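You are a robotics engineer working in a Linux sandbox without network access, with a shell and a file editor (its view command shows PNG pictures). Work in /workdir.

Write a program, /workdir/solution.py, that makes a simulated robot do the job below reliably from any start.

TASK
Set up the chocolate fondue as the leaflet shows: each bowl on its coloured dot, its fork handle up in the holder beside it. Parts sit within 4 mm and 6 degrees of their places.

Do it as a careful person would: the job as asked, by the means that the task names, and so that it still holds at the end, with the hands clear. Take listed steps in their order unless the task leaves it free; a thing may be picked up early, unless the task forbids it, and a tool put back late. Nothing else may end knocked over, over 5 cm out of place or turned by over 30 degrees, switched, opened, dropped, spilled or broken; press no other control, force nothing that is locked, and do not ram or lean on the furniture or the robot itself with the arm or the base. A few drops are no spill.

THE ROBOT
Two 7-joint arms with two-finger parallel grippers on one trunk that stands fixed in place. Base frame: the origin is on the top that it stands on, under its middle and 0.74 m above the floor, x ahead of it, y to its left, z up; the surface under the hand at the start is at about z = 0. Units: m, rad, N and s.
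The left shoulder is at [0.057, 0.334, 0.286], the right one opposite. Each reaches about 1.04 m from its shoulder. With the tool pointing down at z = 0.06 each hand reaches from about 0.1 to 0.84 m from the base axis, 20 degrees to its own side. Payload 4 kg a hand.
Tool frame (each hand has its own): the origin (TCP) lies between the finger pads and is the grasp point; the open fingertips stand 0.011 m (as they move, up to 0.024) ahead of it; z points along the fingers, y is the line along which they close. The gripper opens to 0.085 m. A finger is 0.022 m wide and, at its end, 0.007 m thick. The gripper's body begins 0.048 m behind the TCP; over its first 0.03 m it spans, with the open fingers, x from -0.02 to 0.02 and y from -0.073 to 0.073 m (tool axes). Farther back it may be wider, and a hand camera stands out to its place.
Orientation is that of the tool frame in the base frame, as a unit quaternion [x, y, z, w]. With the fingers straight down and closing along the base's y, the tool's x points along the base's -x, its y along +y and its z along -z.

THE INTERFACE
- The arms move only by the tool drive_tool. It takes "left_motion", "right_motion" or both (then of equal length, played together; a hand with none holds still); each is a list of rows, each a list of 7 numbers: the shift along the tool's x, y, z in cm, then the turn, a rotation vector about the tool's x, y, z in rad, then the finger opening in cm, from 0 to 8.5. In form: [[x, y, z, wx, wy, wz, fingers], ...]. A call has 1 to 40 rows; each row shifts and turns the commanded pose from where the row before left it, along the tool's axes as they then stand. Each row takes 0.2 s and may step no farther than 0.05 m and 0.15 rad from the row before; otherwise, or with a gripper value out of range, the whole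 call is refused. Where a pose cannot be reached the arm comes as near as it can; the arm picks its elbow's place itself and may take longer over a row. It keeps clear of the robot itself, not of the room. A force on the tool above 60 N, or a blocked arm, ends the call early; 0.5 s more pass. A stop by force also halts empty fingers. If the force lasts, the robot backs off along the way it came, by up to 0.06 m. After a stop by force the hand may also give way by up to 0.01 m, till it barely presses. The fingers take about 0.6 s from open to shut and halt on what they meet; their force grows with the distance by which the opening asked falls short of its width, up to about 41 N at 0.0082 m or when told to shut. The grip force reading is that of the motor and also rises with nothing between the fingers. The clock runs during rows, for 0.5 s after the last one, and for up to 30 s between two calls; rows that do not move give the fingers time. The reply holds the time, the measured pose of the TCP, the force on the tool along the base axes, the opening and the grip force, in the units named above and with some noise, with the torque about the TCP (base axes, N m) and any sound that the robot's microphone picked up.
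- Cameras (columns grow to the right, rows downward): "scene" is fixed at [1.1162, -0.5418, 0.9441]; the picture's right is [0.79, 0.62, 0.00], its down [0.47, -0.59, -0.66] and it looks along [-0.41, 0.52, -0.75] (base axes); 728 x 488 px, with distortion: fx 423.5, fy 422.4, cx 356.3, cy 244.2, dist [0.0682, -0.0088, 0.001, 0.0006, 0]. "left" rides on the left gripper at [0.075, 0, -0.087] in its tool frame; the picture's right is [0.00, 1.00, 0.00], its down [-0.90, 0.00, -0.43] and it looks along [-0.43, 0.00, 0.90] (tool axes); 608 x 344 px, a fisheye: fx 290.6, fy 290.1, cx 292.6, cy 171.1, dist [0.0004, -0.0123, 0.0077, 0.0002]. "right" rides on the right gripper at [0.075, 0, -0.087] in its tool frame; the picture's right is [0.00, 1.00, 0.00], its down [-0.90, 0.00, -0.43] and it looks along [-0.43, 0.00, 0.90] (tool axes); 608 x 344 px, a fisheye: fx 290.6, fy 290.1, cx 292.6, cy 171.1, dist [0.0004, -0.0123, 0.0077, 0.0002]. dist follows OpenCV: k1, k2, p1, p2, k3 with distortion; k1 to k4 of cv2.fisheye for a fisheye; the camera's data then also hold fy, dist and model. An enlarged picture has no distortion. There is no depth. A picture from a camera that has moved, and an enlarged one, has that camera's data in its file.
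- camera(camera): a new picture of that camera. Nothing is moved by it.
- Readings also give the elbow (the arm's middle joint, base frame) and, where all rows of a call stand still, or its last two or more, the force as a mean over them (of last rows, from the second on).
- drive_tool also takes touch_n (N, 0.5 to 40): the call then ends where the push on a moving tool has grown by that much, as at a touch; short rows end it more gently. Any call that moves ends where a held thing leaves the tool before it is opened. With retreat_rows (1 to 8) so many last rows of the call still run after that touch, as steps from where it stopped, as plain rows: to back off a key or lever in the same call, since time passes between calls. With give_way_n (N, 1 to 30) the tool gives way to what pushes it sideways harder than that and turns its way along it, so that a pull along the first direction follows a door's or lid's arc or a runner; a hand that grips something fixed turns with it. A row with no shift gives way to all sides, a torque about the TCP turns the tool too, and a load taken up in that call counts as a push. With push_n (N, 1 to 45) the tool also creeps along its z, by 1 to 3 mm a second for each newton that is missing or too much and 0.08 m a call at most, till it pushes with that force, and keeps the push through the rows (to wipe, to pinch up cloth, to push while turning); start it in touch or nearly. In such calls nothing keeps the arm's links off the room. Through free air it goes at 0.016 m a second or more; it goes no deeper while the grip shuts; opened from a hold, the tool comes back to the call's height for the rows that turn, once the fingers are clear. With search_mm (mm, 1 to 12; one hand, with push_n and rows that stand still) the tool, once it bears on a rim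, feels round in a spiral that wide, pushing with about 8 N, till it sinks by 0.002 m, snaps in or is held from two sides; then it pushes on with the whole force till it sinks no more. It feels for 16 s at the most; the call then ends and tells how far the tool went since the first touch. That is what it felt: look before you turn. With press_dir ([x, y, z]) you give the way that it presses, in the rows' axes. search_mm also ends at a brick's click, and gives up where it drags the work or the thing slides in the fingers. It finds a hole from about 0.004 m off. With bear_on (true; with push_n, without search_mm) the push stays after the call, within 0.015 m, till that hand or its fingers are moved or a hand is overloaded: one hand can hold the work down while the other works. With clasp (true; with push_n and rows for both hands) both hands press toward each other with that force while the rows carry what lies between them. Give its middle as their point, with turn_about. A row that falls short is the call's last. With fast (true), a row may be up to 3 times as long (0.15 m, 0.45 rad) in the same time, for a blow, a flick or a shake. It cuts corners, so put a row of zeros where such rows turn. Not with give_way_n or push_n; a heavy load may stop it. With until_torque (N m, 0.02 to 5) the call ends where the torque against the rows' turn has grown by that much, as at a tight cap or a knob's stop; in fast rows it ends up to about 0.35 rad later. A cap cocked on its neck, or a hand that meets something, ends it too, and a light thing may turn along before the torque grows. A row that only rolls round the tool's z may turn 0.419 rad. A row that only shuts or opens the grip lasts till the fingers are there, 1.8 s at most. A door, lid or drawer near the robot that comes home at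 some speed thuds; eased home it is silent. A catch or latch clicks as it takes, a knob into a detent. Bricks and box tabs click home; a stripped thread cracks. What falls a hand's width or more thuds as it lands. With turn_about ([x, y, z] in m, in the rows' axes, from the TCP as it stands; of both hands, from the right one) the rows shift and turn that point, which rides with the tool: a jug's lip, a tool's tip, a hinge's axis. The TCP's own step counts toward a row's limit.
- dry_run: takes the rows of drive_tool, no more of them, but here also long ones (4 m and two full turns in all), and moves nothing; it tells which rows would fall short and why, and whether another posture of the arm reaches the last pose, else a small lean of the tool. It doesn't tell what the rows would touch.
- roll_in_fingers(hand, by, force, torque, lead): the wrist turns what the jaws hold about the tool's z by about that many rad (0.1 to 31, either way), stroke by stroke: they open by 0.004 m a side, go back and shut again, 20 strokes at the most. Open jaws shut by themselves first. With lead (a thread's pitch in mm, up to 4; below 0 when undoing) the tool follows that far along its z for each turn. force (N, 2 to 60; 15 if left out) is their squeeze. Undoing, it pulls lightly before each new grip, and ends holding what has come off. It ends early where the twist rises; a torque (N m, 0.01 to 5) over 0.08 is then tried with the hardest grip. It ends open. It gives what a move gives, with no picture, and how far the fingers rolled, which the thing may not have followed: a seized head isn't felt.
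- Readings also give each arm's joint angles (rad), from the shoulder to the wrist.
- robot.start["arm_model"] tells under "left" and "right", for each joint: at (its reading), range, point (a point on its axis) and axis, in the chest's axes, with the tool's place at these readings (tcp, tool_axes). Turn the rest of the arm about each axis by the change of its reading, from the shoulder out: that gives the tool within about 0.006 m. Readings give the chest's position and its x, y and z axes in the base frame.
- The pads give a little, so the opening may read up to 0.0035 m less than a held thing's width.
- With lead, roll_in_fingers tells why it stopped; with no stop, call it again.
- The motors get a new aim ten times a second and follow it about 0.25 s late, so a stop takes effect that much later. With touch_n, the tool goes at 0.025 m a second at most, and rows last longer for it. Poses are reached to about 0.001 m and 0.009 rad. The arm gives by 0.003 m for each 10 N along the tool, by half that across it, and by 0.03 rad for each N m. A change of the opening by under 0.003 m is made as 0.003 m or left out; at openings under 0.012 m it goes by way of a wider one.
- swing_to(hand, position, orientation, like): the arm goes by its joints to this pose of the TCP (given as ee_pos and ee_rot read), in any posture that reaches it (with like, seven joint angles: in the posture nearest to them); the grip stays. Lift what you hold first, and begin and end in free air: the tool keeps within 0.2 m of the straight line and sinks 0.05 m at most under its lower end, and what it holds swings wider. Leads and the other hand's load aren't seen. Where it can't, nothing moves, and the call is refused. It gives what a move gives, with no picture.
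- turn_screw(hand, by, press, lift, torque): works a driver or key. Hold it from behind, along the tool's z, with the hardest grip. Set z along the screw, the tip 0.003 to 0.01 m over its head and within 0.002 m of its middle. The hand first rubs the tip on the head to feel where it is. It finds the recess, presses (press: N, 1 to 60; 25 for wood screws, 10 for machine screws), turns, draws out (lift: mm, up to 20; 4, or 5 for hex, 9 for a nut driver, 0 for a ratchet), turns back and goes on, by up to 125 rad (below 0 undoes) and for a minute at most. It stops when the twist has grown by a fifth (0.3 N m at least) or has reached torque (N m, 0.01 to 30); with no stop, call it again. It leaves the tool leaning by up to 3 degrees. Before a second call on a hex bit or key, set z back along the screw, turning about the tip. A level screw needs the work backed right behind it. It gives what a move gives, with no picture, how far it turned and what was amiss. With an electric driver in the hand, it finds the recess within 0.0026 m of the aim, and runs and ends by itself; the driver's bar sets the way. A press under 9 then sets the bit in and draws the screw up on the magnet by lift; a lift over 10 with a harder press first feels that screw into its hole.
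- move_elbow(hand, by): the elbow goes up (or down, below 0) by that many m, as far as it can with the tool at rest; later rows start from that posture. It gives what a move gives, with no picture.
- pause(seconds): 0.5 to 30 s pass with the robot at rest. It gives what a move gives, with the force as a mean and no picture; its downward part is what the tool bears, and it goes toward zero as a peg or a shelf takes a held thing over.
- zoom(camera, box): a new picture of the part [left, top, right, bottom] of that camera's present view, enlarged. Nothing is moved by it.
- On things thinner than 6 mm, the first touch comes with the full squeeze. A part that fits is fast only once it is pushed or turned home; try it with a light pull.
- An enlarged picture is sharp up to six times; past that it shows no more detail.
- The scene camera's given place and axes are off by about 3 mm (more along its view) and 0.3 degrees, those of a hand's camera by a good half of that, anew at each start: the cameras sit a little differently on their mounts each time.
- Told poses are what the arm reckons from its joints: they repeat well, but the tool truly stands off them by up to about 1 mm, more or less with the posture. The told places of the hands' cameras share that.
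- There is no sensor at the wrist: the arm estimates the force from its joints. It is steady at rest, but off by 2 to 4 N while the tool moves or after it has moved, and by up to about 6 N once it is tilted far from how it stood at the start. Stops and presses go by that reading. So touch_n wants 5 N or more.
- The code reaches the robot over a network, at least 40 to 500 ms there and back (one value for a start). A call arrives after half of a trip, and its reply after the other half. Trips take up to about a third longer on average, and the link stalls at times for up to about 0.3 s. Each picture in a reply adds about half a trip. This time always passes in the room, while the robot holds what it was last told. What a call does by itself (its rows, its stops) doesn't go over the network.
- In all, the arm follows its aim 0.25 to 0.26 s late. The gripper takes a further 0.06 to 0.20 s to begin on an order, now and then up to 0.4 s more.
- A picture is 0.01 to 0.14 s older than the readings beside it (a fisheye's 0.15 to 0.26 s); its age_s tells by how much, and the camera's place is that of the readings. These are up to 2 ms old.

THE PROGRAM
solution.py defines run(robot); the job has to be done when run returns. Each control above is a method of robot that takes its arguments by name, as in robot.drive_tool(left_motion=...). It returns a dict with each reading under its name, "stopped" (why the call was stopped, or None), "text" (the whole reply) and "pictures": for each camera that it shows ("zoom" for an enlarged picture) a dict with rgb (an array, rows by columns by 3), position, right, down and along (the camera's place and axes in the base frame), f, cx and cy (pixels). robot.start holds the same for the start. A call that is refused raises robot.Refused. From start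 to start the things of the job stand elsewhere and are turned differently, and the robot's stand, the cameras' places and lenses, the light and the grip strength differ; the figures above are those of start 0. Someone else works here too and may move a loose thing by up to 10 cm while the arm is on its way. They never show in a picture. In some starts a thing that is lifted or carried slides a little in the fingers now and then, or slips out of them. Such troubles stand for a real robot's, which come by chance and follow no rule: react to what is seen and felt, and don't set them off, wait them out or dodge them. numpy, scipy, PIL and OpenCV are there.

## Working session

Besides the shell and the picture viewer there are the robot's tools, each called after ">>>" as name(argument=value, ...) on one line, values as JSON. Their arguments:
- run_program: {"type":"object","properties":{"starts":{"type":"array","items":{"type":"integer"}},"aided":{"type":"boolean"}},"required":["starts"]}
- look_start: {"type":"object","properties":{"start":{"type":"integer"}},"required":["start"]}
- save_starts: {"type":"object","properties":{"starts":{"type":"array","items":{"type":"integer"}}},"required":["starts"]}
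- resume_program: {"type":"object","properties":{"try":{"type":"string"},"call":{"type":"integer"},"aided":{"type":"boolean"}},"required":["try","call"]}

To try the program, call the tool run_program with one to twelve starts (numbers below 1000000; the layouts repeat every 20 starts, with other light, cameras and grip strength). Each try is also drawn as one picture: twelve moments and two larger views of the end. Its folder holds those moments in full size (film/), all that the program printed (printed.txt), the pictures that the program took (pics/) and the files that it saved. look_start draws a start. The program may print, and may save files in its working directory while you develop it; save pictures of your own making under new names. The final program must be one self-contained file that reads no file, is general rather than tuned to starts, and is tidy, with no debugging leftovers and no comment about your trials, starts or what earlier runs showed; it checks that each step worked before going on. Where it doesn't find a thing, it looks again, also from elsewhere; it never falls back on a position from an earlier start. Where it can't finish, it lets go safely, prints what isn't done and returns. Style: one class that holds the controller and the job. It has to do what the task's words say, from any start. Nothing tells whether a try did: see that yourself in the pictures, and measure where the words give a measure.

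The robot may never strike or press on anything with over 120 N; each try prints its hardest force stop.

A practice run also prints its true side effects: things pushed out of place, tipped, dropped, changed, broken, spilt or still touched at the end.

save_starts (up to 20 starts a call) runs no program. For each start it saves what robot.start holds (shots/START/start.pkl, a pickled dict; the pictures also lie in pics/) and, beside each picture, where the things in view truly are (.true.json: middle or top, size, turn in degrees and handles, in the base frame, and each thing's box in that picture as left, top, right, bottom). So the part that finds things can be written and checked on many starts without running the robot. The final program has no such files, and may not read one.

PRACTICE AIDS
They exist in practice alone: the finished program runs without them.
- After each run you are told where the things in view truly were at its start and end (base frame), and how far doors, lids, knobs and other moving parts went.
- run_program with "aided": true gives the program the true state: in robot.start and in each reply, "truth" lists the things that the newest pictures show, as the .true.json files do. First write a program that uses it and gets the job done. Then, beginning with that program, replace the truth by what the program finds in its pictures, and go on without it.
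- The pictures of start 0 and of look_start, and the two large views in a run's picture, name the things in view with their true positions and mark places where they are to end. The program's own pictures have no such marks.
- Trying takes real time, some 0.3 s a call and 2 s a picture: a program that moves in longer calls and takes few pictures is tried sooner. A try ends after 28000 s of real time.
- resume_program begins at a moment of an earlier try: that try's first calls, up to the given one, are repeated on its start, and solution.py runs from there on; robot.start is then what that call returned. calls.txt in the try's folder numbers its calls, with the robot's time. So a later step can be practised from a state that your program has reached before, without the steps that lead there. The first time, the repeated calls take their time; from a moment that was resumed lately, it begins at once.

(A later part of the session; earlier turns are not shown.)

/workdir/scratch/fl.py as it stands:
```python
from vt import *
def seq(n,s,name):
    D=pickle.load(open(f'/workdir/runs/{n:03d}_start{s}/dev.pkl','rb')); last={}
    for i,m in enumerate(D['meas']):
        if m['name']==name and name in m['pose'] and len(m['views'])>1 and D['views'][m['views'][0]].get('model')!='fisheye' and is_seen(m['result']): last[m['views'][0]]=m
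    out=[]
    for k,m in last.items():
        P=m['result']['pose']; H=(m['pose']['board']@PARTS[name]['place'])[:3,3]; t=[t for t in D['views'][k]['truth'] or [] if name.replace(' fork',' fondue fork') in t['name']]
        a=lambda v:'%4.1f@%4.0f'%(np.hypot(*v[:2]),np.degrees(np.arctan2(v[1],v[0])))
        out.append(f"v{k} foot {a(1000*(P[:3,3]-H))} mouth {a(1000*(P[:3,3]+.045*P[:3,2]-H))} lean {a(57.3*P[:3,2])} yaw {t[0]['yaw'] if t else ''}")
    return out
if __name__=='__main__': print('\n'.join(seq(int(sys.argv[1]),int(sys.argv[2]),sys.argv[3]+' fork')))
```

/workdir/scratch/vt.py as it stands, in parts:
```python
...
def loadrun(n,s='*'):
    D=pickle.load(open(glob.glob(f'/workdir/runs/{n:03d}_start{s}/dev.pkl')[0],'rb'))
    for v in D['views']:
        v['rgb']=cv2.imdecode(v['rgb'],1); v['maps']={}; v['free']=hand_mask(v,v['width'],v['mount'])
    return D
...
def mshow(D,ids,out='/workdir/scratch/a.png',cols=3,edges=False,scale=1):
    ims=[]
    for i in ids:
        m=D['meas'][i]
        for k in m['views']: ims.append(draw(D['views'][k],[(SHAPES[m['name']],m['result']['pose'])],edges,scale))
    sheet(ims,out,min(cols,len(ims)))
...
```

```bash
cd /workdir && cat scratch/vt.py | head -60; ls runs/040_start2/pics | sed -n 165,185p; grep -E "plan .*fork| fork \[[0-9]+\] " runs/040_start2/log.txt | cut -c1-130 | sed -n 1,60p
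```

```text
import sys,time,pickle,glob; sys.path.insert(0,'/workdir/scratch')
from meas import sheet
exec(''.join(open(f'/workdir/src/{n}.py').read() for n in ['a_shapes','b_vision','c_body','d_parts','e_job']))
def loadrun(n,s='*'):
    D=pickle.load(open(glob.glob(f'/workdir/runs/{n:03d}_start{s}/dev.pkl')[0],'rb'))
    for v in D['views']:
        v['rgb']=cv2.imdecode(v['rgb'],1); v['maps']={}; v['free']=hand_mask(v,v['width'],v['mount'])
    return D
def draw(v,items,edges=True,scale=1,crop=None):
    im=v['rgb'].copy(); im[~v['free']]=im[~v['free']]//2+np.array([0,0,70],'u1')
    if scale!=1: im=cv2.resize(im,None,fx=scale,fy=scale,interpolation=cv2.INTER_AREA if scale<1 else cv2.INTER_CUBIC)
    if edges:
        d=(edges_of(v)[0].data[:,:2]+.5)*scale-.5; d=np.clip(np.rint(d).astype(int),0,np.array(im.shape[1::-1])-1); im[d[:,1],d[:,0]]=(255,255,255)
    for sh,pose in items:
        _,u,a,s,f=outline(sh,v,(invert(v['pose'])@pose)[None])
        for q in u[0][f[0]]:
            if abs(q).max()<3000: cv2.circle(im,tuple(np.rint((q+.5)*scale-.5).astype(int)),1,(255,0,255),-1)
    if crop: im=im[int(crop[1]*scale):int(crop[3]*scale),int(crop[0]*scale):int(crop[2]*scale)]
    return im
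def show(n,r,frame=np.eye(4)):
    P=invert(frame)@r['pose']; print(n,np.round(P[:3,3]*1000,2),np.round(np.degrees(turn_of(P)),2),'e%.2f p%.2f s%.2f'%(r['edge'],r['paint'],r['shown']))
def mshow(D,ids,out='/workdir/scratch/a.png',cols=3,edges=False,scale=1):
    ims=[]
    for i in ids:
        m=D['meas'][i]
        for k in m['views']: ims.append(draw(D['views'][k],[(SHAPES[m['name']],m['result']['pose'])],edges,scale))
    sheet(ims,out,min(cols,len(ims)))
def ortho(v,frame,z,half,s):
    g=np.arange(-half,half,s); X=np.stack(np.broadcast_arrays(g[:,None],g[None,:],z),-1).reshape(-1,3)
    u=pixels(v,apply(invert(v['pose'])@frame,X)).reshape(len(g),len(g),2).astype('f4')
    im=cv2.remap(v['rgb'],u[...,0],u[...,1],cv2.INTER_CUBIC)
    for k in np.arange(-.2,.21,.02):
        x=int(round((k+half)/s))
        if 0<=x<len(g): col=(255,0,0) if abs(k)<1e-6 else (0,255,255) if abs(round(k*100))==10 else (0,120,255); im[::5,x]=col; im[x,::5]=col
    return im
def dims(pairs,build,A,B,top=5,sig=.5):
    """pairs: (view,pose); build(a,b)->shape rows"""
    S=np.zeros((len(A),len(B)))
    for i,a in enumerate(A):
        for j,b in enumerate(B):
            rows=build(a,b); sh=make_shape(edges=[rows] if rows.shape[1]==12 else [np.zeros((0,12))],walls=[rows] if rows.shape[1]==5 else [],spots=[],tubes=[(0,0,0,1,0,1)])
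            tot=n=0
            for v,p in pairs:
                _,u,ang,sc,f=outline(sh,v,(invert(v['pose'])@p)[None]); ok=cells(v,u)[2]&f
                if not ok.any(): continue
                t=edges_of(v)[0]; q=t.data[t.query(edge_key(u[ok],ang[ok]))[1]]; nrm=np.stack([np.cos(ang[ok]),np.sin(ang[ok])],-1)
                off=((q[:,:2]-u[ok])*nrm).sum(1); good=(length(q[:,:2]-u[ok])<2.5)&(length(q[:,2:]-edge_key(u[ok],ang[ok])[:,2:])<2.5)
                tot+=(np.exp(-.5*(off/sig)**2)*good).sum(); n+=ok.sum()
            S[i,j]=tot/max(n,1)
    from scipy.ndimage import maximum_filter
    m=(S==maximum_filter(S,5)); idx=np.argwhere(m); idx=idx[np.argsort(-S[m])][:top]
    return [(round(float(A[i]),2),round(float(B[j]),2),round(S[i,j],2)) for i,j in idx]
1174_right.json
1174_right.png
1176_right.json
1176_right.png
1178_zoom.json
1178_zoom.png
1180_right.json
1180_right.png
1182_right.json
1182_right.png
1185_zoom.json
1185_zoom.png
1187_right.json
1187_right.png
1189_right.json
1189_right.png
118_zoom.json
118_zoom.png
1191_zoom.json
1191_zoom.png
1193_right.json
 575.0 #267   m205 red fork [58] e0.76 p0.79 s0.94 d [-0.5, 1.7, 0.4] [0.0, -0.0, -0.3] err[-0.0, 1.0, -0.1] tilt 90
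 575.0 #267   m206 yellow fork [58] e0.82 p0.80 s0.97 d [-0.9, 1.4, 0.4] [0.0, -0.0, -0.0] err[0.7, 1.1, 0.0] tilt 90
 575.0 #267   m207 blue fork [58] e0.76 p0.73 s0.72 d [-0.6, 1.5, 0.0] [0.0, -0.0, -0.2] err[0.3, 0.8, -0.9] tilt 90
 677.1 #308   m232 yellow fork [66] e0.63 p-0.10 s0.20 d [-0.5, -0.4, 0.0] [-0.0, 0.0, -0.1] err[0.2, 0.5, 0.0] tilt 90
 788.9 #369  plan left red fork 0.015 3.5 2.2s (np.int64(24), np.int64(4))
 798.0 #371   m248 green fork [78] e0.81 p0.97 s0.92 d [-0.5, 2.2, -0.1] [-0.0, -0.0, -0.5] err[-0.2, 1.0, -1.0] tilt 90
 798.0 #371   m249 red fork [78] e0.78 p0.79 s0.93 d [0.2, 0.6, -0.2] [-0.0, -0.0, -0.2] err[0.2, 1.4, -0.3] tilt 90
 798.0 #371   m250 yellow fork [78] e0.82 p0.80 s0.96 d [0.2, -1.1, -0.2] [0.0, -0.0, 0.4] err[0.9, 0.5, -0.2] tilt 90
 798.0 #371   m251 blue fork [78] e0.79 p0.80 s0.91 d [0.1, 0.7, 0.0] [-0.0, 0.0, -0.2] err[0.4, 1.2, -0.9] tilt 90
 867.7 #399  plan right red fork 0.015 3.5 1.8s (np.int64(11), np.int64(32))
 872.8 #401   m258 red fork [84] e0.37 p0.48 s0.98 d [-0.5, 4.0, 1.6] [0.2, 0.1, 0.1] err[-1.2, 3.2, 2.7] tilt 22
 880.4 #405  plan right red fork 0.015 3.5 1.8s (np.int64(35), np.int64(32))
 893.3 #407   m286 red fork [87] e0.44 p0.46 s0.99 d [0.2, 0.7, 0.3] [0.1, 0.1, 0.1] err[-0.1, 0.5, 0.9] tilt 22
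 898.8 #411  plan right red fork 0.015 3.5 1.9s (np.int64(35), np.int64(32))
 911.0 #413   m309 red fork [90] e0.43 p0.45 s0.99 d [0.5, 0.1, 0.0] [0.1, 0.1, 0.1] err[-0.9, 1.6, 2.3] tilt 22
 916.7 #417  plan right red fork 0.015 3.5 1.9s (np.int64(35), np.int64(32))
 929.1 #419   m332 red fork [93] e0.46 p0.44 s0.99 d [-0.9, 0.6, 0.2] [0.1, 0.1, 0.0] err[-1.4, -0.2, 1.5] tilt 22
 934.7 #423  plan right red fork 0.015 3.5 1.7s (np.int64(35), np.int64(32))
 946.3 #425   m355 red fork [96] e0.25 p0.45 s0.98 d [0.9, -3.6, -1.3] [0.1, 0.0, 0.0] err[-0.6, -0.6, 1.0] tilt 22
 951.9 #429  plan right red fork 0.015 3.5 1.8s (np.int64(35), np.int64(32))
 963.1 #431   m378 red fork [99] e0.46 p0.47 s0.99 d [0.9, 0.6, 0.4] [-0.1, -0.1, -0.1] err[-0.4, 1.0, 1.3] tilt 22
 968.8 #435  plan right red fork 0.015 3.5 1.9s (np.int64(35), np.int64(32))
 980.5 #437   m403 red fork [102] e0.40 p0.48 s0.99 d [1.5, -1.2, -0.4] [-0.0, 0.1, 0.1] err[0.6, -0.5, 1.2] tilt 22
 986.1 #441  plan right red fork 0.015 3.5 1.8s (np.int64(35), np.int64(32))
 998.0 #443   m428 red fork [105] e0.37 p0.53 s0.99 d [-1.0, 0.2, 0.0] [0.0, 0.1, 0.0] err[-2.0, -0.1, 0.9] tilt 22
1003.6 #447  plan right red fork 0.015 3.5 1.8s (np.int64(35), np.int64(32))
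1015.2 #449   m451 red fork [108] e0.43 p0.45 s0.99 d [2.1, 0.9, 0.5] [-0.0, -0.2, -0.1] err[0.6, 1.8, 1.6] tilt 22
1020.7 #453  plan right red fork 0.015 3.5 1.7s (np.int64(35), np.int64(32))
1032.1 #455   m476 red fork [111] e0.44 p0.47 s0.99 d [0.7, 0.5, 0.2] [0.1, -0.1, -0.0] err[-0.8, 0.7, 1.8] tilt 22
1037.7 #459  plan right red fork 0.015 3.5 1.8s (np.int64(35), np.int64(32))
1049.2 #461   m501 red fork [114] e0.42 p0.46 s0.99 d [-0.7, 1.3, 0.4] [-0.0, 0.2, 0.1] err[-1.3, 1.1, 1.4] tilt 22
1054.8 #465  plan right red fork 0.015 3.5 1.8s (np.int64(35), np.int64(32))
1066.1 #467   m524 red fork [117] e0.47 p0.48 s0.99 d [0.0, -0.0, -0.0] [-0.0, 0.1, 0.0] err[-1.1, -0.5, 0.7] tilt 22
1071.7 #471  plan right red fork 0.015 3.5 1.9s (np.int64(35), np.int64(32))
1083.9 #473   m549 red fork [120] e0.43 p0.54 s0.99 d [2.0, -0.3, -0.0] [-0.1, -0.0, -0.0] err[0.5, -0.4, 0.4] tilt 22
1089.5 #477  plan right red fork 0.015 3.5 1.9s (np.int64(35), np.int64(32))
1101.5 #479   m574 red fork [123] e0.47 p0.46 s0.99 d [-1.1, 0.3, 0.1] [0.0, 0.0, 0.0] err[-2.2, 0.5, 1.5] tilt 22
1107.1 #483  plan right red fork 0.015 3.5 1.8s (np.int64(35), np.int64(32))
1119.0 #485   m597 red fork [126] e0.46 p0.53 s0.99 d [0.3, -0.6, -0.2] [0.0, 0.0, 0.0] err[-0.8, -1.3, 0.1] tilt 22
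1124.6 #489  plan right red fork 0.015 3.5 1.8s (np.int64(35), np.int64(32))
1136.5 #491   m620 red fork [129] e0.45 p0.46 s0.99 d [-1.0, 2.9, 1.2] [0.0, 0.2, 0.1] err[-1.6, 2.8, 2.1] tilt 22
1142.2 #495  plan right red fork 0.015 3.5 1.9s (np.int64(35), np.int64(32))
1155.6 #497   m647 red fork [132] e0.45 p0.44 s0.99 d [0.9, 0.1, 0.1] [0.1, -0.1, -0.0] err[-0.5, 0.7, 1.6] tilt 22
1161.2 #501  plan right red fork 0.015 3.5 1.9s (np.int64(35), np.int64(32))
1173.8 #503   m674 red fork [135] e0.49 p0.46 s0.99 d [1.0, 0.0, 0.1] [0.0, -0.1, -0.0] err[-0.5, 0.7, 1.4] tilt 22
1179.5 #507  plan right red fork 0.015 3.5 1.9s (np.int64(35), np.int64(32))
1191.4 #509   m697 red fork [138] e0.48 p0.45 s0.99 d [1.1, -0.7, -0.2] [-0.0, 0.1, 0.0] err[-0.3, 0.9, 1.6] tilt 22
1197.0 #513  plan right red fork 0.015 3.5 1.8s (np.int64(35), np.int64(32))
1208.7 #515   m720 red fork [141] e0.35 p0.47 s0.99 d [-0.5, 0.7, 0.3] [0.0, 0.1, 0.0] err[-1.2, 0.6, 1.4] tilt 22
1214.3 #519  plan right red fork 0.015 3.5 1.9s (np.int64(35), np.int64(32))
1226.5 #521   m743 red fork [144] e0.45 p0.46 s0.99 d [0.2, 0.6, 0.3] [0.1, 0.1, 0.1] err[-1.1, 1.8, 2.3] tilt 22
1232.0 #525  plan right red fork 0.015 3.5 2.0s (np.int64(35), np.int64(32))
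1244.2 #527   m766 red fork [147] e0.39 p0.43 s0.99 d [1.8, -0.2, 0.0] [0.0, 0.0, 0.0] err[0.3, 1.4, 1.5] tilt 22
1249.8 #531  plan right red fork 0.015 3.5 1.9s (np.int64(35), np.int64(32))
1262.4 #533   m789 red fork [150] e0.47 p0.53 s0.99 d [-0.2, -1.1, -0.5] [-0.1, 0.1, 0.1] err[-1.2, -0.8, 0.4] tilt 22
1267.9 #537  plan right red fork 0.015 3.5 1.8s (np.int64(35), np.int64(32))
1279.4 #539   m814 red fork [153] e0.41 p0.45 s0.99 d [0.1, 0.3, 0.1] [0.1, -0.0, 0.0] err[-1.3, 1.5, 2.4] tilt 22
1285.0 #543  plan right red fork 0.015 3.5 1.7s (np.int64(35), np.int64(32))
1296.4 #545   m837 red fork [156] e0.45 p0.46 s0.99 d [0.5, 0.5, 0.2] [0.1, -0.3, -0.1] err[-1.0, 0.4, 1.0] tilt 22
1302.0 #549  plan right red fork 0.015 3.5 1.8s (np.int64(35), np.int64(32))
```

```bash
cd /workdir && sed -n 1,213p src/b_vision.py
```

```text
# ---------------------------------------------------------------- pictures

EDGE_BINS = 10
EDGE_ANGLE_WEIGHT = 3.0
# Hue (degrees), its width, and the least strength of each colour, in log ratios to the grey table.
HUES = {"red": (3, 15, 0.55), "pink": (25, 16, 0.25), "green": (-143, 30, 0.25), "blue": (125, 30, 0.25),
        "yellow": (-82, 12, 0.7), "wood": (-58, 16, 0.3), "brown": (-40, 16, 0.2), "cream": (-58, 35, 0.06)}


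def pixels(view, points):
    """Where points, given in the camera's axes, show in its picture."""
    x, y, z = points[..., 0], points[..., 1], np.maximum(points[..., 2], 0.005)
    k = view.get("dist")
    if view.get("model") == "fisheye":
        r = np.hypot(x, y) + 1e-12
        t = np.arctan2(r, z)
        scale = t * np.polyval([*k[::-1], 1], t * t) / r
        u, v = x * scale, y * scale
    else:
        u, v = x / z, y / z
        if k is not None:
            r2 = np.minimum(u * u + v * v, 2.0)
            scale = 1 + r2 * (k[0] + r2 * (k[1] + r2 * k[4]))
            u, v = (u * scale + 2 * k[2] * u * v + k[3] * (r2 + 2 * u * u),
                    v * scale + 2 * k[3] * u * v + k[2] * (r2 + 2 * v * v))
    return np.stack([view["cx"] + view["f"] * u, view["cy"] + view.get("fy", view["f"]) * v], -1)


def told_pose(picture):
    return axes_pose(picture["position"], [picture["right"], picture["down"], picture["along"]])


def colour_ratios(rgb):
    smooth = cv2.GaussianBlur(rgb.astype(np.float32), (0, 0), 1.0) + 4
    return np.log(smooth[..., 0] / smooth[..., 1]), np.log(smooth[..., 2] / smooth[..., 1]), smooth.mean(-1)


def colour_cast(rgb):
    red, blue, light = colour_ratios(rgb)
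    grey = (abs(red) < 0.2) & (abs(blue) < 0.25) & (light > 70) & (light < 235)
    return (np.median(red[grey]), np.median(blue[grey])) if grey.mean() > 0.03 else (0.04, -0.07)


def likeness(view, colour):
    """For each pixel, how much it looks like the colour, from 0 to 1."""
    maps = view["maps"]
    if "ratios" not in maps:
        maps["ratios"] = colour_ratios(view["rgb"])
    if colour not in maps:
        red, blue, light = maps["ratios"]
        red, blue = red - view["cast"][0], blue - view["cast"][1]
        strength = np.hypot(red, blue)
        usual = np.median(light[view["free"]])
        if colour == "black":
            like = np.clip((0.95 - light / usual) / 0.4, 0, 1) * np.clip((0.5 - strength) / 0.25, 0, 1)
        elif colour == "any":
            like = np.clip((strength - 0.17) / 0.15, 0, 1)
        else:
            hue, width, least = HUES[colour]
            off = (np.degrees(np.arctan2(blue, red)) - hue + 180) % 360 - 180
            like = np.exp(-0.5 * (off / width) ** 4) * np.clip(2.5 * strength / least - 1.5, 0, 1)
            if colour == "cream":
                like *= np.clip((0.55 - strength) / 0.2, 0, 1) * np.clip(2.5 * light / usual - 1.5, 0, 1)
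        maps[colour] = like.astype(np.float32)
    return maps[colour]


def edge_key(places, angles):
    return np.concatenate([places, EDGE_ANGLE_WEIGHT * np.stack([np.cos(2 * angles), np.sin(2 * angles)], -1)], -1)


def edges_of(view):
    """The picture's edges: a search tree of their places and directions, and distance maps by direction."""
    maps = view["maps"]
    if "edges" not in maps:
        smooth = cv2.GaussianBlur(view["rgb"].astype(np.float32), (0, 0), view["blur"])
        gx, gy = cv2.Scharr(smooth, -1, 1, 0) / 32, cv2.Scharr(smooth, -1, 0, 1) / 32
        xx, xy, yy = (gx * gx).sum(-1), (gx * gy).sum(-1), (gy * gy).sum(-1)
        size = np.sqrt(np.hypot(xx - yy, 2 * xy))
        angle = 0.5 * np.arctan2(2 * xy, xx - yy)
        least = np.maximum(0.016 * (smooth.mean(-1) + 25), 2.6 * np.median(size))
        rows, cols = np.indices(size.shape, dtype=np.float32)
        ahead, behind = (cv2.remap(size, cols + s * np.cos(angle), rows + s * np.sin(angle), cv2.INTER_LINEAR,
                                   borderMode=cv2.BORDER_REPLICATE) for s in (1, -1))
        crest = (size > ahead) & (size >= behind) & (size > least) & view["free"]
        _, labels, stats, _ = cv2.connectedComponentsWithStats(crest.astype(np.uint8))
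        crest &= stats[labels, cv2.CC_STAT_AREA] >= 7
        crest[0, 0] = True
        nudge = 0.5 * (ahead - behind)[crest] / np.maximum((2 * size - ahead - behind)[crest], 1e-6)
        found = angle[crest]
        places = np.stack([cols[crest] + nudge * np.cos(found), rows[crest] + nudge * np.sin(found)], 1)
        distances = []
        for middle in np.arange(EDGE_BINS) * np.pi / EDGE_BINS:
            alike = crest & (abs(np.cos(angle - middle)) > np.cos(0.36))
            distances.append(cv2.distanceTransform((~alike).astype(np.uint8), cv2.DIST_L2, 3))
        maps["edges"] = cKDTree(edge_key(places, found)), np.array(distances)
    return maps["edges"]


def cells(view, places):
    """Row and column of picture places, and whether they are in the picture and not behind the own hand."""
    height, width = view["free"].shape
    cols, rows = np.rint(np.clip(places, -5, 5000)).astype(int).T
    inside = (cols > 1) & (cols < width - 2) & (rows > 1) & (rows < height - 2)
    rows, cols = (rows * inside).T, (cols * inside).T
    return rows, cols, inside.T & view["free"][rows, cols]


def outline(shape, view, relative):
    """The outline of a shape at poses in the camera's axes.

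    Gives its points, their places, normal directions and metres per pixel, and which face the camera.
    """
    eye = invert(relative)[:, None, :3, 3]
    edges, walls = shape["edges"], shape["walls"]
    sight = eye - edges[:, :3]
    facing = np.maximum((sight * edges[:, 6:9]).sum(-1), (sight * edges[:, 9:]).sum(-1)) > 0
    off = eye[..., :2] - walls[:, :2]
    share = walls[:, 3] / np.maximum(length(off), 1e-6)
    bearing = np.arctan2(off[..., 1], off[..., 0]) + walls[:, 4] * np.arccos(np.minimum(share, 1))
    sides = walls[:, :3] + walls[:, 3:4] * np.stack([np.cos(bearing), np.sin(bearing), 0 * bearing], -1)
    points = np.concatenate([np.broadcast_to(edges[:, :3], sight.shape), sides], 1)
    ways = np.vstack([edges[:, 3:6], np.tile([0, 0, 1.0], (len(walls), 1))])
    seen = apply(relative, points)
    places = pixels(view, seen)
    way = pixels(view, apply(relative, points + 0.3 * MM * ways)) - places
    angles = np.arctan2(way[..., 0], -way[..., 1])
    return points, places, angles, np.maximum(seen[..., 2], 0.02) / view["f"], np.hstack([facing, share < 0.9])


def paint_score(shape, view, poses):
    """How well the colours in the picture agree with the shape at each pose."""
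    relative = invert(view["pose"]) @ poses
    score = np.zeros(len(poses))
    for colour, points, weight in shape["spots"]:
        rows, cols, visible = cells(view, pixels(view, apply(relative, points)))
        shown = np.maximum(visible.sum(1), 0.5 * len(points))
        score += weight * (likeness(view, colour)[rows, cols] * visible).sum(1) / shown
    return score


def edge_score(shape, view, poses, slack=0.0):
    """The share of the shape's outline in view that lies on edges of the picture, and the share in view."""
    _, places, angles, scale, facing = outline(shape, view, invert(view["pose"]) @ poses)
    rows, cols, visible = cells(view, places)
    visible &= facing & view.get("in_sight", True)
    bins = np.rint(angles * EDGE_BINS / np.pi).astype(int) % EDGE_BINS
    off = edges_of(view)[1][bins, rows, cols] / np.maximum(max(slack, 0.3 * MM) / scale, 1.5)
    count = visible.sum(1)
    on_edge = (np.exp(-0.5 * off * off) * visible).sum(1)
    return on_edge / np.maximum(count, 0.3 * facing.sum(1) + 1), count / (facing.sum(1) + 1)


def moved(base, pivot, change):
    return pivot @ rigid(change[..., :3], change[..., 3:6]) @ invert(pivot) @ base


def settle(shape, views, base, pivot, change, spread, reach):
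    """Draw the shape onto the nearest edges, from several starts at once.

    A change is a shift and a turn in the pivot's axes; six more numbers move the camera on its
    mount. The spread tells how large each of them is expected to be, with 0 for those that are fixed.
    """
    free = np.flatnonzero(spread)
    probes = np.vstack([np.zeros(len(spread)), 1e-5 * np.eye(len(spread))[free]])
    change = change.copy()
    for gate in np.r_[np.geomspace(max(reach, 0.4 * MM), 0.3 * MM, 8), [0.3 * MM] * 3]:
        trials = change + probes[:, None]
        poses = moved(base, pivot, trials)
        mount = rigid(trials[..., 6:9], trials[..., 9:]) if len(spread) > 6 else np.eye(4)
        matrix = np.tile(np.diag(spread[free] ** -2.0), (len(change), 1, 1))
        pull = -change[:, free] / spread[free] ** 2
        for view in views:
            relative = invert(view["pose"] @ mount) @ poses
            points, places, angles, scale, facing = outline(shape, view, relative[0])
            tree = edges_of(view)[0]
            nearest = tree.data[tree.query(edge_key(np.clip(places, -999, 4999), angles))[1]]
            normal = np.stack([np.cos(angles), np.sin(angles)], -1) * scale[..., None]
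            off = ((nearest[..., :2] - places) * normal).sum(-1)
            width = np.maximum(gate, 1.1 * scale)
            alike = length(nearest[..., 2:] - edge_key(places, angles)[..., 2:]) < EDGE_ANGLE_WEIGHT
            near = length(nearest[..., :2] - places) * scale < 2.5 * width
            visible = cells(view, places)[2] & facing & view.get("in_sight", True)
            weight = (visible & alike & near) / (1 + (2 * off / width) ** 2) ** 2
            weight = weight / (0.5 * width) ** 2 * 20 / len(points[0])
            slope = ((pixels(view, apply(relative[1:], points)) - places) * normal).sum(-1) / 1e-5
            matrix += np.einsum("ikp,kp,jkp->kij", slope, weight, slope)
            pull += np.einsum("ikp,kp->ki", slope, weight * off)
        change[:, free] += np.linalg.solve(matrix, pull[..., None])[..., 0]
    return change


def rate(shape, views, poses, slack=0.0):
    """Edge agreement and colour agreement of poses over several pictures, and the share in view in each."""
    edge, shown = np.array([edge_score(shape, view, poses, slack) for view in views]).transpose(1, 0, 2)
    paint = np.array([paint_score(shape, view, poses) for view in views])
    weight = (shown + 1e-3) / (shown + 1e-3).sum(0)
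    return (edge * weight).sum(0), (paint * weight).sum(0), shown.T


def middle_of(shape, pose):
    return pose[..., :3, 3] + shape["middle"] * pose[..., :3, 2]


def leeway(shape, pose, level, height, tilt, heading):
    """The spread of a resting thing's pose in its own axes."""
    upward = pose[2, :3] ** 2
    turns = (tilt + (heading - tilt) * upward) * [1, 1, not shape["round"]]
    return np.r_[level + (height - level) * upward, turns]
```

```bash
cd /workdir/scratch && cat > t1.py <<'E'
exec(open('/workdir/scratch/vt.py').read())
D=loadrun(40,2)
mshow(D,[258,286,355],cols=3,edges=False,scale=0.7)
E
python3 t1.py; grep -n "def fork_shape" -A28 ../src/a_shapes.py
```

```text
256:def fork_shape(colour):
257-    return make_shape(
258-        edges=[rim(4, 97.6, 20, face=-1), rim(4.4, 170.4, 20)],
259-        walls=[wall(6, 104, 166, 16), wall(1.7, 33, 93, 18)],
260-        spots=[(colour, rod(100, 167, 8), 1), (colour, np.vstack([rod(84, 90, 2), rod(178, 184, 2)]), -0.5),
261-               (colour, np.vstack([circle(15, z, 4) for z in (115, 150)]), -0.4)],
262-        tubes=[(0, 0, 0, 6, 96, 171), (0, 0, 0, 1.8, 30, 96), (0, 0, 0, 3.7, 0, 31)], middle=130, round_=True)
```

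View /workdir/scratch/a.png

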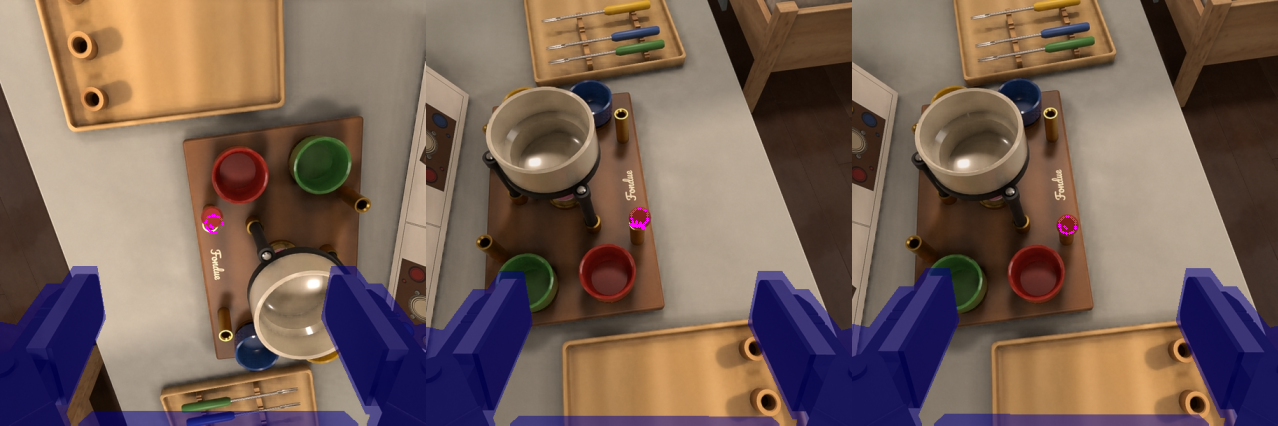

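```bash
cd /workdir && for s in 12 14 23; do echo "== $s"; grep -E "PRINT|LODGE|SET_DOWN|FIND|TAKE .*fork|RIGHT_FORK|plan .*fork" runs/040_start$s/log.txt | sed -E "s/^ *[0-9.]+ #[0-9]+ //;s/PRINT .*doesn't stand in its place/x/;s/PRINT .*doesn't stay where.*/STAY/;s/ fork//g;s/ ?plan (.).*int64\(([0-9]+)\)\)/\1\2/" | cut -c1-60 | tr '\n' ';' | sed -E 's/((.32;)+STAY;TAKE red;)+/.../g' | cut -c1-2000; echo; done; cd scratch; python3 fl.py 40 2 yellow | cut -c1-150
```

```text
== 12
FIND board;PRINT leg 2: test set-down;SET_DOWN right;FIND leg 2;PRINT green bowl: test set-down;SET_DOWN left;FIND green bowl;TAKE red;l4;LODGE red;x;TAKE red;...r32;FIND red;...r32;r32;r32;r32;STAY;TAKE green;l4;LODGE green;x;TAKE green;r32;r32;r32;r32;STAY;TAKE green;r32;r32;r32;r32;STAY;TAKE green;r32;r32;r32;r32;STAY;TAKE green;r32;r32;r32;r32;STAY;TAKE green;r32;r32;r32;r32;STAY;TAKE green;r32;r32;r32;r32;STAY;TAKE green;r32;r32;r32;r32;STAY;TAKE green;r32;r32;r32;r32;STAY;TAKE green;r32;r32;r32;r32;STAY;TAKE blue;l4;PRINT blue: test set-down;SET_DOWN left;FIND blue;TAKE blue;l3;TAKE yellow;l4;LODGE yellow;x;TAKE yellow;l5;x;RIGHT_FORK yellow;x;RIGHT_FORK yellow;x;RIGHT_FORK yellow;x;RIGHT_FORK yellow;x;RIGHT_FORK yellow;x;RIGHT_FORK yellow;x;RIGHT_FORK yellow;x;RIGHT_FORK yellow;x;x;FIND pot;FIND pot;FIND pot;TAKE red;...r32;r32;r32;r32;STAY;TAKE green;r32;r32;r32;r32;STAY;TAKE green;r32;r32;r32;r32;STAY;TAKE green; plan right green 0.015 3.5 1.5s None; plan left green 0.015 3.5 1.1s None; plan right green 0.015 inf 1.5s None; plan left green 0.015 inf 1.1s None; plan right green 0.005 inf 1.5s None; plan left green 0.005 inf 1.1s None; plan right green 0.005 None 1.5s None; plan left green 0.005 None 1.1s None;PRINT green: there is no room to grip the green;FIND green;TAKE green; plan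 right green 0.015 3.5 1.5s None; plan left green 0.015 3.5 1.1s None; plan right green 0.015 inf 1.5s None; plan left green 0.015 inf 1.2s None; plan right green 0.005 inf 1.5s None; plan left green 0.005 inf 1.1s None; plan right green 0.005 None 1.4s None; plan left green 0.005 None 1.1s None;PRINT green: there is no room to grip the green;FIND green;RIGHT_FORK green;x;RIGHT_FORK green;RIGHT_FORK blue;RIGHT_FORK yellow;x;RIGHT_FORK yellow;x;RIGHT_FORK yellow;x;RIGHT_FORK yellow;x;RIGHT_FORK yellow;x;RIGHT_FORK yellow;x;RIGHT_FORK yellow;x;RIGHT_FORK yellow;x;RIGHT_FORK yellow;x;RIGHT_FORK yellow;x;PRINT Not done: red, yellow;

== 14
FIND board;PRINT tealight: the tealight slipped out;FIND tealight;PRINT leg 2: test set-down;SET_DOWN right;FIND leg 2;PRINT green bowl: test set-down;SET_DOWN left;FIND green bowl;TAKE red;l4;LODGE red;x;TAKE red;r33;x;RIGHT_FORK red;x;RIGHT_FORK red;TAKE green;l4;LODGE green;x;TAKE green;r32;r32;r32;r32;STAY;TAKE green;r32;r32;r32;r32;STAY;TAKE green;r32;r32;r32;r32;STAY;TAKE green;r32;r32;r32;r32;STAY;TAKE green;r32;r32;r32;r32;STAY;TAKE green;r32;r32;r32;r32;STAY;TAKE green;r32;r32;r32;x;RIGHT_FORK green;TAKE blue;l4;PRINT blue: test set-down;SET_DOWN left;FIND blue;TAKE blue;l3;x;RIGHT_FORK blue;TAKE yellow;l4;LODGE yellow;x;TAKE yellow;l5;x;RIGHT_FORK yellow;x;RIGHT_FORK yellow;PRINT The fondue is set up.;

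== 23
FIND board;PRINT getting ready: the board is not where it was;FIND board;PRINT leg 2: test set-down;SET_DOWN right;FIND leg 2;PRINT green bowl: test set-down;SET_DOWN left;FIND green bowl;TAKE red;l20;LODGE red;x;TAKE red;r33;x;RIGHT_FORK red;TAKE green;l4;LODGE green;x;TAKE green;l5;x;RIGHT_FORK green;TAKE blue;l20;PRINT blue: test set-down;SET_DOWN left;FIND blue;TAKE blue;l4;x;RIGHT_FORK blue;x;RIGHT_FORK blue;TAKE yellow;l19;LODGE yellow;x;RIGHT_FORK yellow;PRINT The fondue is set up.;

v262 foot  2.5@  75 mouth 14.2@ -97 lean 21.2@ -98 yaw -7.0
v268 foot  1.3@ -36 mouth  1.7@ 164 lean  3.8@ 156 yaw -16.0
v272 foot  1.2@ 124 mouth  1.7@  33 lean  2.6@  -2 yaw -13.0
v276 foot  1.0@ -57 mouth  1.4@-161 lean  2.4@ 168 yaw -9.0
v280 foot  1.2@ 162 mouth  1.8@  -4 lean  3.8@ -10 yaw -5.0
v284 foot  0.9@ -20 mouth  1.6@-170 lean  3.0@ 179 yaw -2.0
v288 foot  1.2@ 144 mouth  1.7@  15 lean  3.3@  -6 yaw 5.0
v292 foot  1.4@  -6 mouth  2.0@ 176 lean  4.3@ 175 yaw 13.0
v296 foot  1.6@ 161 mouth  2.1@  -3 lean  4.6@ -10 yaw 14.0
v300 foot  1.5@  -7 mouth  2.4@ 164 lean  5.0@ 167 yaw 17.0
v432 foot  1.3@ 153 mouth  2.2@   1 lean  4.4@  -9 yaw 14.0
v436 foot  1.9@  -7 mouth  2.5@ 159 lean  5.6@ 165 yaw 20.0
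v440 foot  1.7@ 163 mouth  2.3@  -5 lean  5.1@ -10 yaw 19.0
v444 foot  2.0@ -17 mouth  2.6@ 160 lean  5.8@ 161 yaw 21.0
v448 foot  1.6@ 163 mouth  2.6@ -13 lean  5.3@ -15 yaw 19.0
v452 foot  0.7@-129 mouth  0.6@ -57 lean  1.0@   4 yaw 20.0
```

```bash
cd /workdir && cat scratch/fl.py; n=$(grep -n "RIGHT_FORK yellow" runs/040_start2/log.txt | head -1 | cut -d: -f1); sed -n "$((n-32)),$((n+75))p" runs/040_start2/log.txt | grep -vE "holder|board|elbow" | cut -c1-130; cd scratch; python3 fl.py 40 12 yellow | cut -c1-150
```

```text
from vt import *
def seq(n,s,name):
    D=pickle.load(open(f'/workdir/runs/{n:03d}_start{s}/dev.pkl','rb')); last={}
    for i,m in enumerate(D['meas']):
        if m['name']==name and name in m['pose'] and len(m['views'])>1 and D['views'][m['views'][0]].get('model')!='fisheye' and is_seen(m['result']): last[m['views'][0]]=m
    out=[]
    for k,m in last.items():
        P=m['result']['pose']; H=(m['pose']['board']@PARTS[name]['place'])[:3,3]; t=[t for t in D['views'][k]['truth'] or [] if name.replace(' fork',' fondue fork') in t['name']]
        a=lambda v:'%4.1f@%4.0f'%(np.hypot(*v[:2]),np.degrees(np.arctan2(v[1],v[0])))
        out.append(f"v{k} foot {a(1000*(P[:3,3]-H))} mouth {a(1000*(P[:3,3]+.045*P[:3,2]-H))} lean {a(57.3*P[:3,2])} yaw {t[0]['yaw'] if t else ''}")
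    return out
if __name__=='__main__': print('\n'.join(seq(int(sys.argv[1]),int(sys.argv[2]),sys.argv[3]+' fork')))
2272.9 #913    drive l 6 {'touch_n': 8} [435.0, 130.0, 245.0] err [0.2, -0.3, -0.2] 0.005 w11.9 F [-2.9, -1.1, 0.5] 
2274.3 #914    drive l 4 {'touch_n': 8} [435.0, 130.0, 240.0] err [0.2, 0.0, 0.6] 0.006 w11.9 F [-3.0, -0.4, 0.5] 
2275.7 #915    drive l 4 {'touch_n': 8} [435.0, 130.0, 234.0] err [-0.1, 0.1, -1.0] 0.009 w11.9 F [-2.7, -0.1, 0.6] 
2279.5 #916    drive l 16 {'touch_n': 8} [434.0, 129.0, 194.0] err [-0.5, -1.3, -0.3] 0.003 w11.9 F [-3.0, -0.5, -0.1] 
2279.5 #916 STAND_FORK left yellow fork
2281.7 #917    drive l 8  [437.0, 144.0, 189.0] err [-0.4, 0.7, 0.8] 0.005 w11.9 F [-2.5, -2.1, -0.5] 
2283.5 #918    stopped: stopped in row 6 (left hand): the force on the tool changed by as much as was asked; the commanded pose no
2283.5 #918    drive l 7 {'touch_n': 8} [438.0, 143.0, 184.0] err [0.6, -0.2, 8.1] 0.013 w11.9 F [-3.3, -2.1, 0.0] 
2284.7 #919    drive l 1  [437.0, 144.0, 184.0] err [-0.3, 0.8, -0.1] 0.008 w29.6 F [-3.5, -2.8, -0.5] 
2286.2 #920    drive l 5  [442.0, 172.0, 190.0] err [0.2, -0.6, -0.2] 0.000 w29.6 F [-2.7, -1.6, -0.7] 
2289.6 #921    drive l 14  [454.0, 161.0, 174.0] err [-0.4, 0.3, 0.3] 0.007 w29.6 F [-2.7, -1.2, 0.2] 
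2291.1 #922    drive l 1  [454.0, 161.0, 173.0] err [0.0, -0.1, -0.2] 0.007 w0.0 F [-3.1, -0.5, -0.1] 
2294.0 #923    drive l 11  [443.0, 136.0, 174.0] err [-0.6, 0.5, 0.2] 0.003 w0.0 F [-2.9, 0.7, -1.7] 
2295.6 #924    drive l 5  [456.0, 162.0, 183.0] err [0.5, 0.2, 0.5] 0.003 w0.0 F [-2.7, -0.1, -1.2] 
2295.6 #924 CHECK right yellow fork
2298.7 #925    drive r 12  [446.0, 13.0, 287.0] err [-0.2, -0.1, -0.1] 0.007 w85.3 F [1.3, -0.4, -0.9] 
2308.7 #928    drive r 43  [335.0, 111.0, 288.0] err [-0.4, 0.3, 0.2] 0.010 w85.3 F [0.4, -0.2, 0.4] [1.4, 0.4, 0.1, 1.6, 0.6, 1.1
2308.7 #929   m1555 yellow fork [268, 269] e0.83 p0.78 s0.95 d [-1.5, 1.1, 0.5] [0.9, 0.7, 0.0] err[0.7, 0.1, 0.3] tilt 4
2308.7 #929  placed yellow fork False 4.0mm 4.1deg TRUE 4.6mm 4deg
2313.0 #930    drive r 12  [351.0, 51.0, 289.0] err [1.0, 0.1, 0.7] 0.005 w85.3 F [0.8, -0.4, -1.1] 
2313.0 #931   m1557 yellow fork [268, 269, 270] e0.84 p0.84 s0.95 d [-2.5, 1.2, 0.6] [0.9, 1.0, 0.0] err[0.4, 0.2, 0.2] tilt 4
2313.0 #931  placed yellow fork False 4.4mm 3.8deg TRUE 4.7mm 4deg
2313.0 #931 PRINT yellow fork: the yellow fork doesn't stand in its place
2313.0 #931 INSTALL yellow fork
2313.0 #931  placed yellow fork False 4.4mm 3.8deg TRUE 4.7mm 4deg
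2313.0 #931 RIGHT_FORK yellow fork
2319.9 #932    drive r 25  [420.0, -420.0, 319.0] err [0.5, 0.2, -0.7] 0.006 w85.3 F [1.2, 0.5, -0.6] [0.3, 0.2, 0.7, 1.7, -0.1, 1
2322.3 #934    drive l 3  [456.0, 162.0, 236.0] err [-0.2, 0.1, -0.2] 0.001 w0.0 F [-2.3, -1.0, -1.8] 
2334.3 #939    swing l 5 [423.0, 112.0, 236.0] [0.5, 0.3, -0.0, 1.7, 0.0, 1.1, -0.1] off 0.00
2335.1 #940    drive l 1  [423.0, 112.0, 236.0] err [-0.2, 0.1, -0.4] 0.005 w0.0 F [0.5, 0.3, 0.8] 
2336.5 #941    drive l 1  [423.0, 112.0, 236.0] err [0.1, 0.0, 0.1] 0.003 w84.7 F [0.3, -0.2, 0.3] 
2338.5 #943    drive l 1  [423.0, 112.0, 236.0] err [0.2, -0.3, 0.4] 0.002 w29.6 F [0.2, -0.1, 0.3] 
2341.2 #944    drive l 11 {'touch_n': 7} [423.0, 112.0, 190.0] err [-0.1, -0.1, -0.8] 0.004 w29.6 F [-1.0, 0.0, 0.0] 
2344.0 #945    drive l 11  [421.0, 87.0, 190.0] err [-0.1, 0.3, 0.2] 0.004 w29.6 F [0.1, 0.5, -0.2] 
2347.4 #946    drive l 14  [436.0, 120.0, 190.0] err [-0.2, 0.5, 0.4] 0.006 w29.6 F [-0.8, -1.0, 0.0] 
2349.0 #947    drive l 5  [433.0, 111.0, 190.0] err [-0.1, -0.5, 0.2] 0.006 w29.6 F [0.8, 0.9, 0.1] 
2350.9 #948    drive l 7  [433.0, 111.0, 235.0] err [0.6, -0.6, -0.1] 0.005 w29.6 F [0.3, 0.1, -0.6] 
2350.9 #948 CHECK left yellow fork
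2354.4 #949    drive l 14  [472.0, 141.0, 311.0] err [-0.1, 0.4, -0.3] 0.004 w29.6 F [-0.7, -0.2, 0.1] 
2355.8 #950    drive l 1  [472.0, 141.0, 311.0] err [-0.1, 0.0, -0.1] 0.000 w84.7 F [-0.9, -0.3, 0.2] 
2359.4 #952    drive l 14  [424.0, 160.0, 311.0] err [-0.3, 0.2, -0.1] 0.008 w84.7 F [-0.6, 0.2, 0.4] 
2359.4 #953   m1560 yellow fork [272, 273] e0.79 p0.86 s0.99 d [1.1, 0.6, 1.4] [-0.3, 0.4, 0.0] err[-0.4, 1.1, 0.7] tilt 3
2359.4 #953  placed yellow fork False 3.5mm 2.7deg TRUE 3.8mm 3deg
2365.9 #954    drive l 23  [484.0, 91.0, 312.0] err [0.3, -0.1, -0.0] 0.005 w84.7 F [0.0, 1.7, -0.5] [0.5, 0.7, -0.0, 0.9, -0.0, 1
2365.9 #955   m1562 yellow fork [272, 273, 274] e0.79 p0.81 s0.99 d [1.1, 0.9, 1.2] [-0.0, 0.3, 0.0] err[-0.5, 1.0, 0.3] tilt 3
2365.9 #955  placed yellow fork False 3.4mm 2.6deg TRUE 3.8mm 3deg
2365.9 #955 PRINT yellow fork: the yellow fork doesn't stand in its place
2365.9 #955 INSTALL yellow fork
2365.9 #955  placed yellow fork False 3.4mm 2.6deg TRUE 3.8mm 3deg
2365.9 #955 RIGHT_FORK yellow fork
2369.1 #956    drive l 6  [453.0, 102.0, 233.0] err [-0.0, -0.7, 0.0] 0.009 w84.7 F [0.3, -0.5, 0.1] 
2371.2 #958    drive l 1  [453.0, 102.0, 233.0] err [0.2, -0.4, -0.1] 0.009 w30.3 F [1.7, -0.1, -0.3] 
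2374.0 #959    drive l 11 {'touch_n': 7} [442.0, 108.0, 190.0] err [0.5, -0.5, -0.2] 0.004 w30.3 F [0.5, 0.3, -0.5] 
2376.6 #960    drive l 10  [444.0, 131.0, 189.0] err [-0.4, 0.6, -0.2] 0.008 w30.3 F [0.5, 0.5, 0.2] 
2380.1 #961    drive l 15  [430.0, 97.0, 189.0] err [0.1, 0.5, -0.2] 0.002 w30.3 F [0.9, 0.9, -1.1] [0.5, 0.6, -0.1, 1.4, -0.0, 1.
2381.7 #962    drive l 5  [433.0, 104.0, 189.0] err [0.1, -0.2, 0.2] 0.004 w30.3 F [1.2, 0.7, -0.8] 
2383.7 #963    drive l 7  [445.0, 100.0, 232.0] err [-0.3, 0.5, -0.4] 0.000 w30.3 F [0.5, -0.1, -1.4] 
2383.7 #963 CHECK left yellow fork
2387.4 #964    drive l 15  [472.0, 140.0, 311.0] err [-0.4, -0.3, 0.3] 0.008 w30.3 F [-0.1, 0.6, -0.9] [0.4, 0.5, 0.2, 1.3, -0.3, 
2388.8 #965    drive l 1  [471.0, 140.0, 311.0] err [-0.1, 0.0, 0.0] 0.000 w85.3 F [-0.4, 0.8, -0.9] 
2392.3 #967    drive l 14  [425.0, 160.0, 311.0] err [0.8, -0.6, 0.2] 0.002 w85.3 F [0.4, -0.5, 0.5] 
2392.3 #968   m1565 yellow fork [276, 277] e0.78 p0.86 s0.97 d [-0.8, -0.3, 1.5] [-0.4, -0.2, -0.0] err[0.5, 1.5, 0.5] tilt 3
2392.3 #968  placed yellow fork False 2.8mm 2.5deg TRUE 3.6mm 3deg
2398.8 #969    drive l 23  [475.0, 90.0, 313.0] err [0.3, 0.1, 0.5] 0.003 w85.3 F [0.1, 1.0, 0.3] [0.5, 0.6, -0.0, 1.0, -0.0, 1.8,
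2398.8 #970   m1567 yellow fork [276, 277, 278] e0.78 p0.82 s0.97 d [-1.3, -0.7, 1.3] [-0.4, -0.0, -0.0] err[0.2, 1.2, 0.3] tilt 3
2398.8 #970  placed yellow fork False 3.0mm 2.4deg TRUE 3.5mm 3deg
2398.8 #970 PRINT yellow fork: the yellow fork doesn't stand in its place
2398.8 #970 INSTALL yellow fork
2398.8 #970  placed yellow fork False 3.0mm 2.4deg TRUE 3.5mm 3deg
2398.8 #970 RIGHT_FORK yellow fork
2402.1 #971    drive l 6  [440.0, 102.0, 233.0] err [-0.7, -0.7, 0.0] 0.008 w85.3 F [0.9, -1.0, 0.5] 
2403.9 #973    drive l 1  [440.0, 102.0, 234.0] err [0.2, -0.3, 0.2] 0.002 w29.6 F [0.9, -1.0, 0.4] 
2406.7 #974    drive l 11 {'touch_n': 7} [428.0, 109.0, 191.0] err [-0.5, 0.3, 0.2] 0.003 w29.6 F [-0.2, 0.2, -0.4] 
2409.2 #975    drive l 10  [424.0, 86.0, 188.0] err [0.1, 0.1, -0.7] 0.003 w29.6 F [0.2, 2.2, -0.4] 
2412.6 #976    drive l 14  [439.0, 119.0, 189.0] err [-0.1, -0.3, -0.1] 0.007 w29.6 F [-1.2, -0.4, -0.4] 
2414.2 #977    drive l 5  [436.0, 111.0, 189.0] err [0.3, 0.1, -0.1] 0.008 w29.6 F [0.4, 1.8, -0.9] 
2416.2 #978    drive l 7  [448.0, 105.0, 232.0] err [-0.0, -0.3, 0.3] 0.002 w29.6 F [0.3, 1.4, -1.5] 
2416.2 #978 CHECK left yellow fork
2419.9 #979    drive l 15  [472.0, 141.0, 311.0] err [0.1, -0.3, 0.2] 0.002 w29.6 F [0.2, 0.3, -1.7] [0.4, 0.5, 0.2, 1.3, -0.3, 1.
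2421.3 #980    drive l 1  [472.0, 141.0, 311.0] err [0.0, 0.0, -0.3] 0.000 w84.7 F [0.4, 0.4, -1.7] 
2424.9 #982    drive l 14  [424.0, 161.0, 312.0] err [-0.2, 0.2, 0.6] 0.003 w84.7 F [-1.0, -0.5, 0.2] 
v306 foot  2.8@  56 mouth 13.2@-109 lean 20.2@-112 yaw -21.0
v312 foot  1.7@ -82 mouth  3.3@ 112 lean  6.3@ 107 yaw -18.0
v316 foot  0.6@ -88 mouth  1.8@-107 lean  1.6@-116 yaw -19.0
v320 foot  1.9@  21 mouth  2.7@-159 lean  5.8@-159 yaw -22.0
v324 foot  1.9@  20 mouth  2.7@-165 lean  5.8@-163 yaw -22.0
v328 foot  1.9@  20 mouth  2.6@-163 lean  5.8@-162 yaw -22.0
v332 foot  1.3@  26 mouth  3.1@-165 lean  5.6@-162 yaw -22.0
v336 foot  1.9@ 118 mouth  2.4@ -58 lean  5.5@ -60 yaw -23.0
v340 foot  1.4@ -62 mouth  2.8@ 124 lean  5.3@ 122 yaw -25.0
v344 foot  1.9@ 111 mouth  2.4@ -61 lean  5.4@ -65 yaw -23.0
v543 foot  1.5@ -66 mouth  2.1@ 121 lean  4.6@ 118 yaw -31.0
v547 foot  1.3@ 115 mouth  2.3@ -53 lean  4.5@ -57 yaw -29.0
v551 foot  1.4@ -63 mouth  2.7@ 121 lean  5.2@ 120 yaw -26.0
v555 foot  1.8@ 124 mouth  1.8@ -52 lean  4.5@ -54 yaw -30.0
v559 foot  1.3@ -57 mouth  2.7@ 122 lean  5.1@ 123 yaw -26.0
v563 foot  1.8@ 116 mouth  2.0@ -53 lean  4.9@ -58 yaw -27.0
v567 foot  1.4@ -65 mouth  2.6@ 126 lean  5.1@ 122 yaw -26.0
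v571 foot  1.9@ 107 mouth  2.0@ -54 lean  4.9@ -63 yaw -27.0
v575 foot  1.3@ -58 mouth  2.5@ 124 lean  4.9@ 123 yaw -28.0
v579 foot  1.5@ 113 mouth  1.9@ -55 lean  4.4@ -60 yaw -32.0
```

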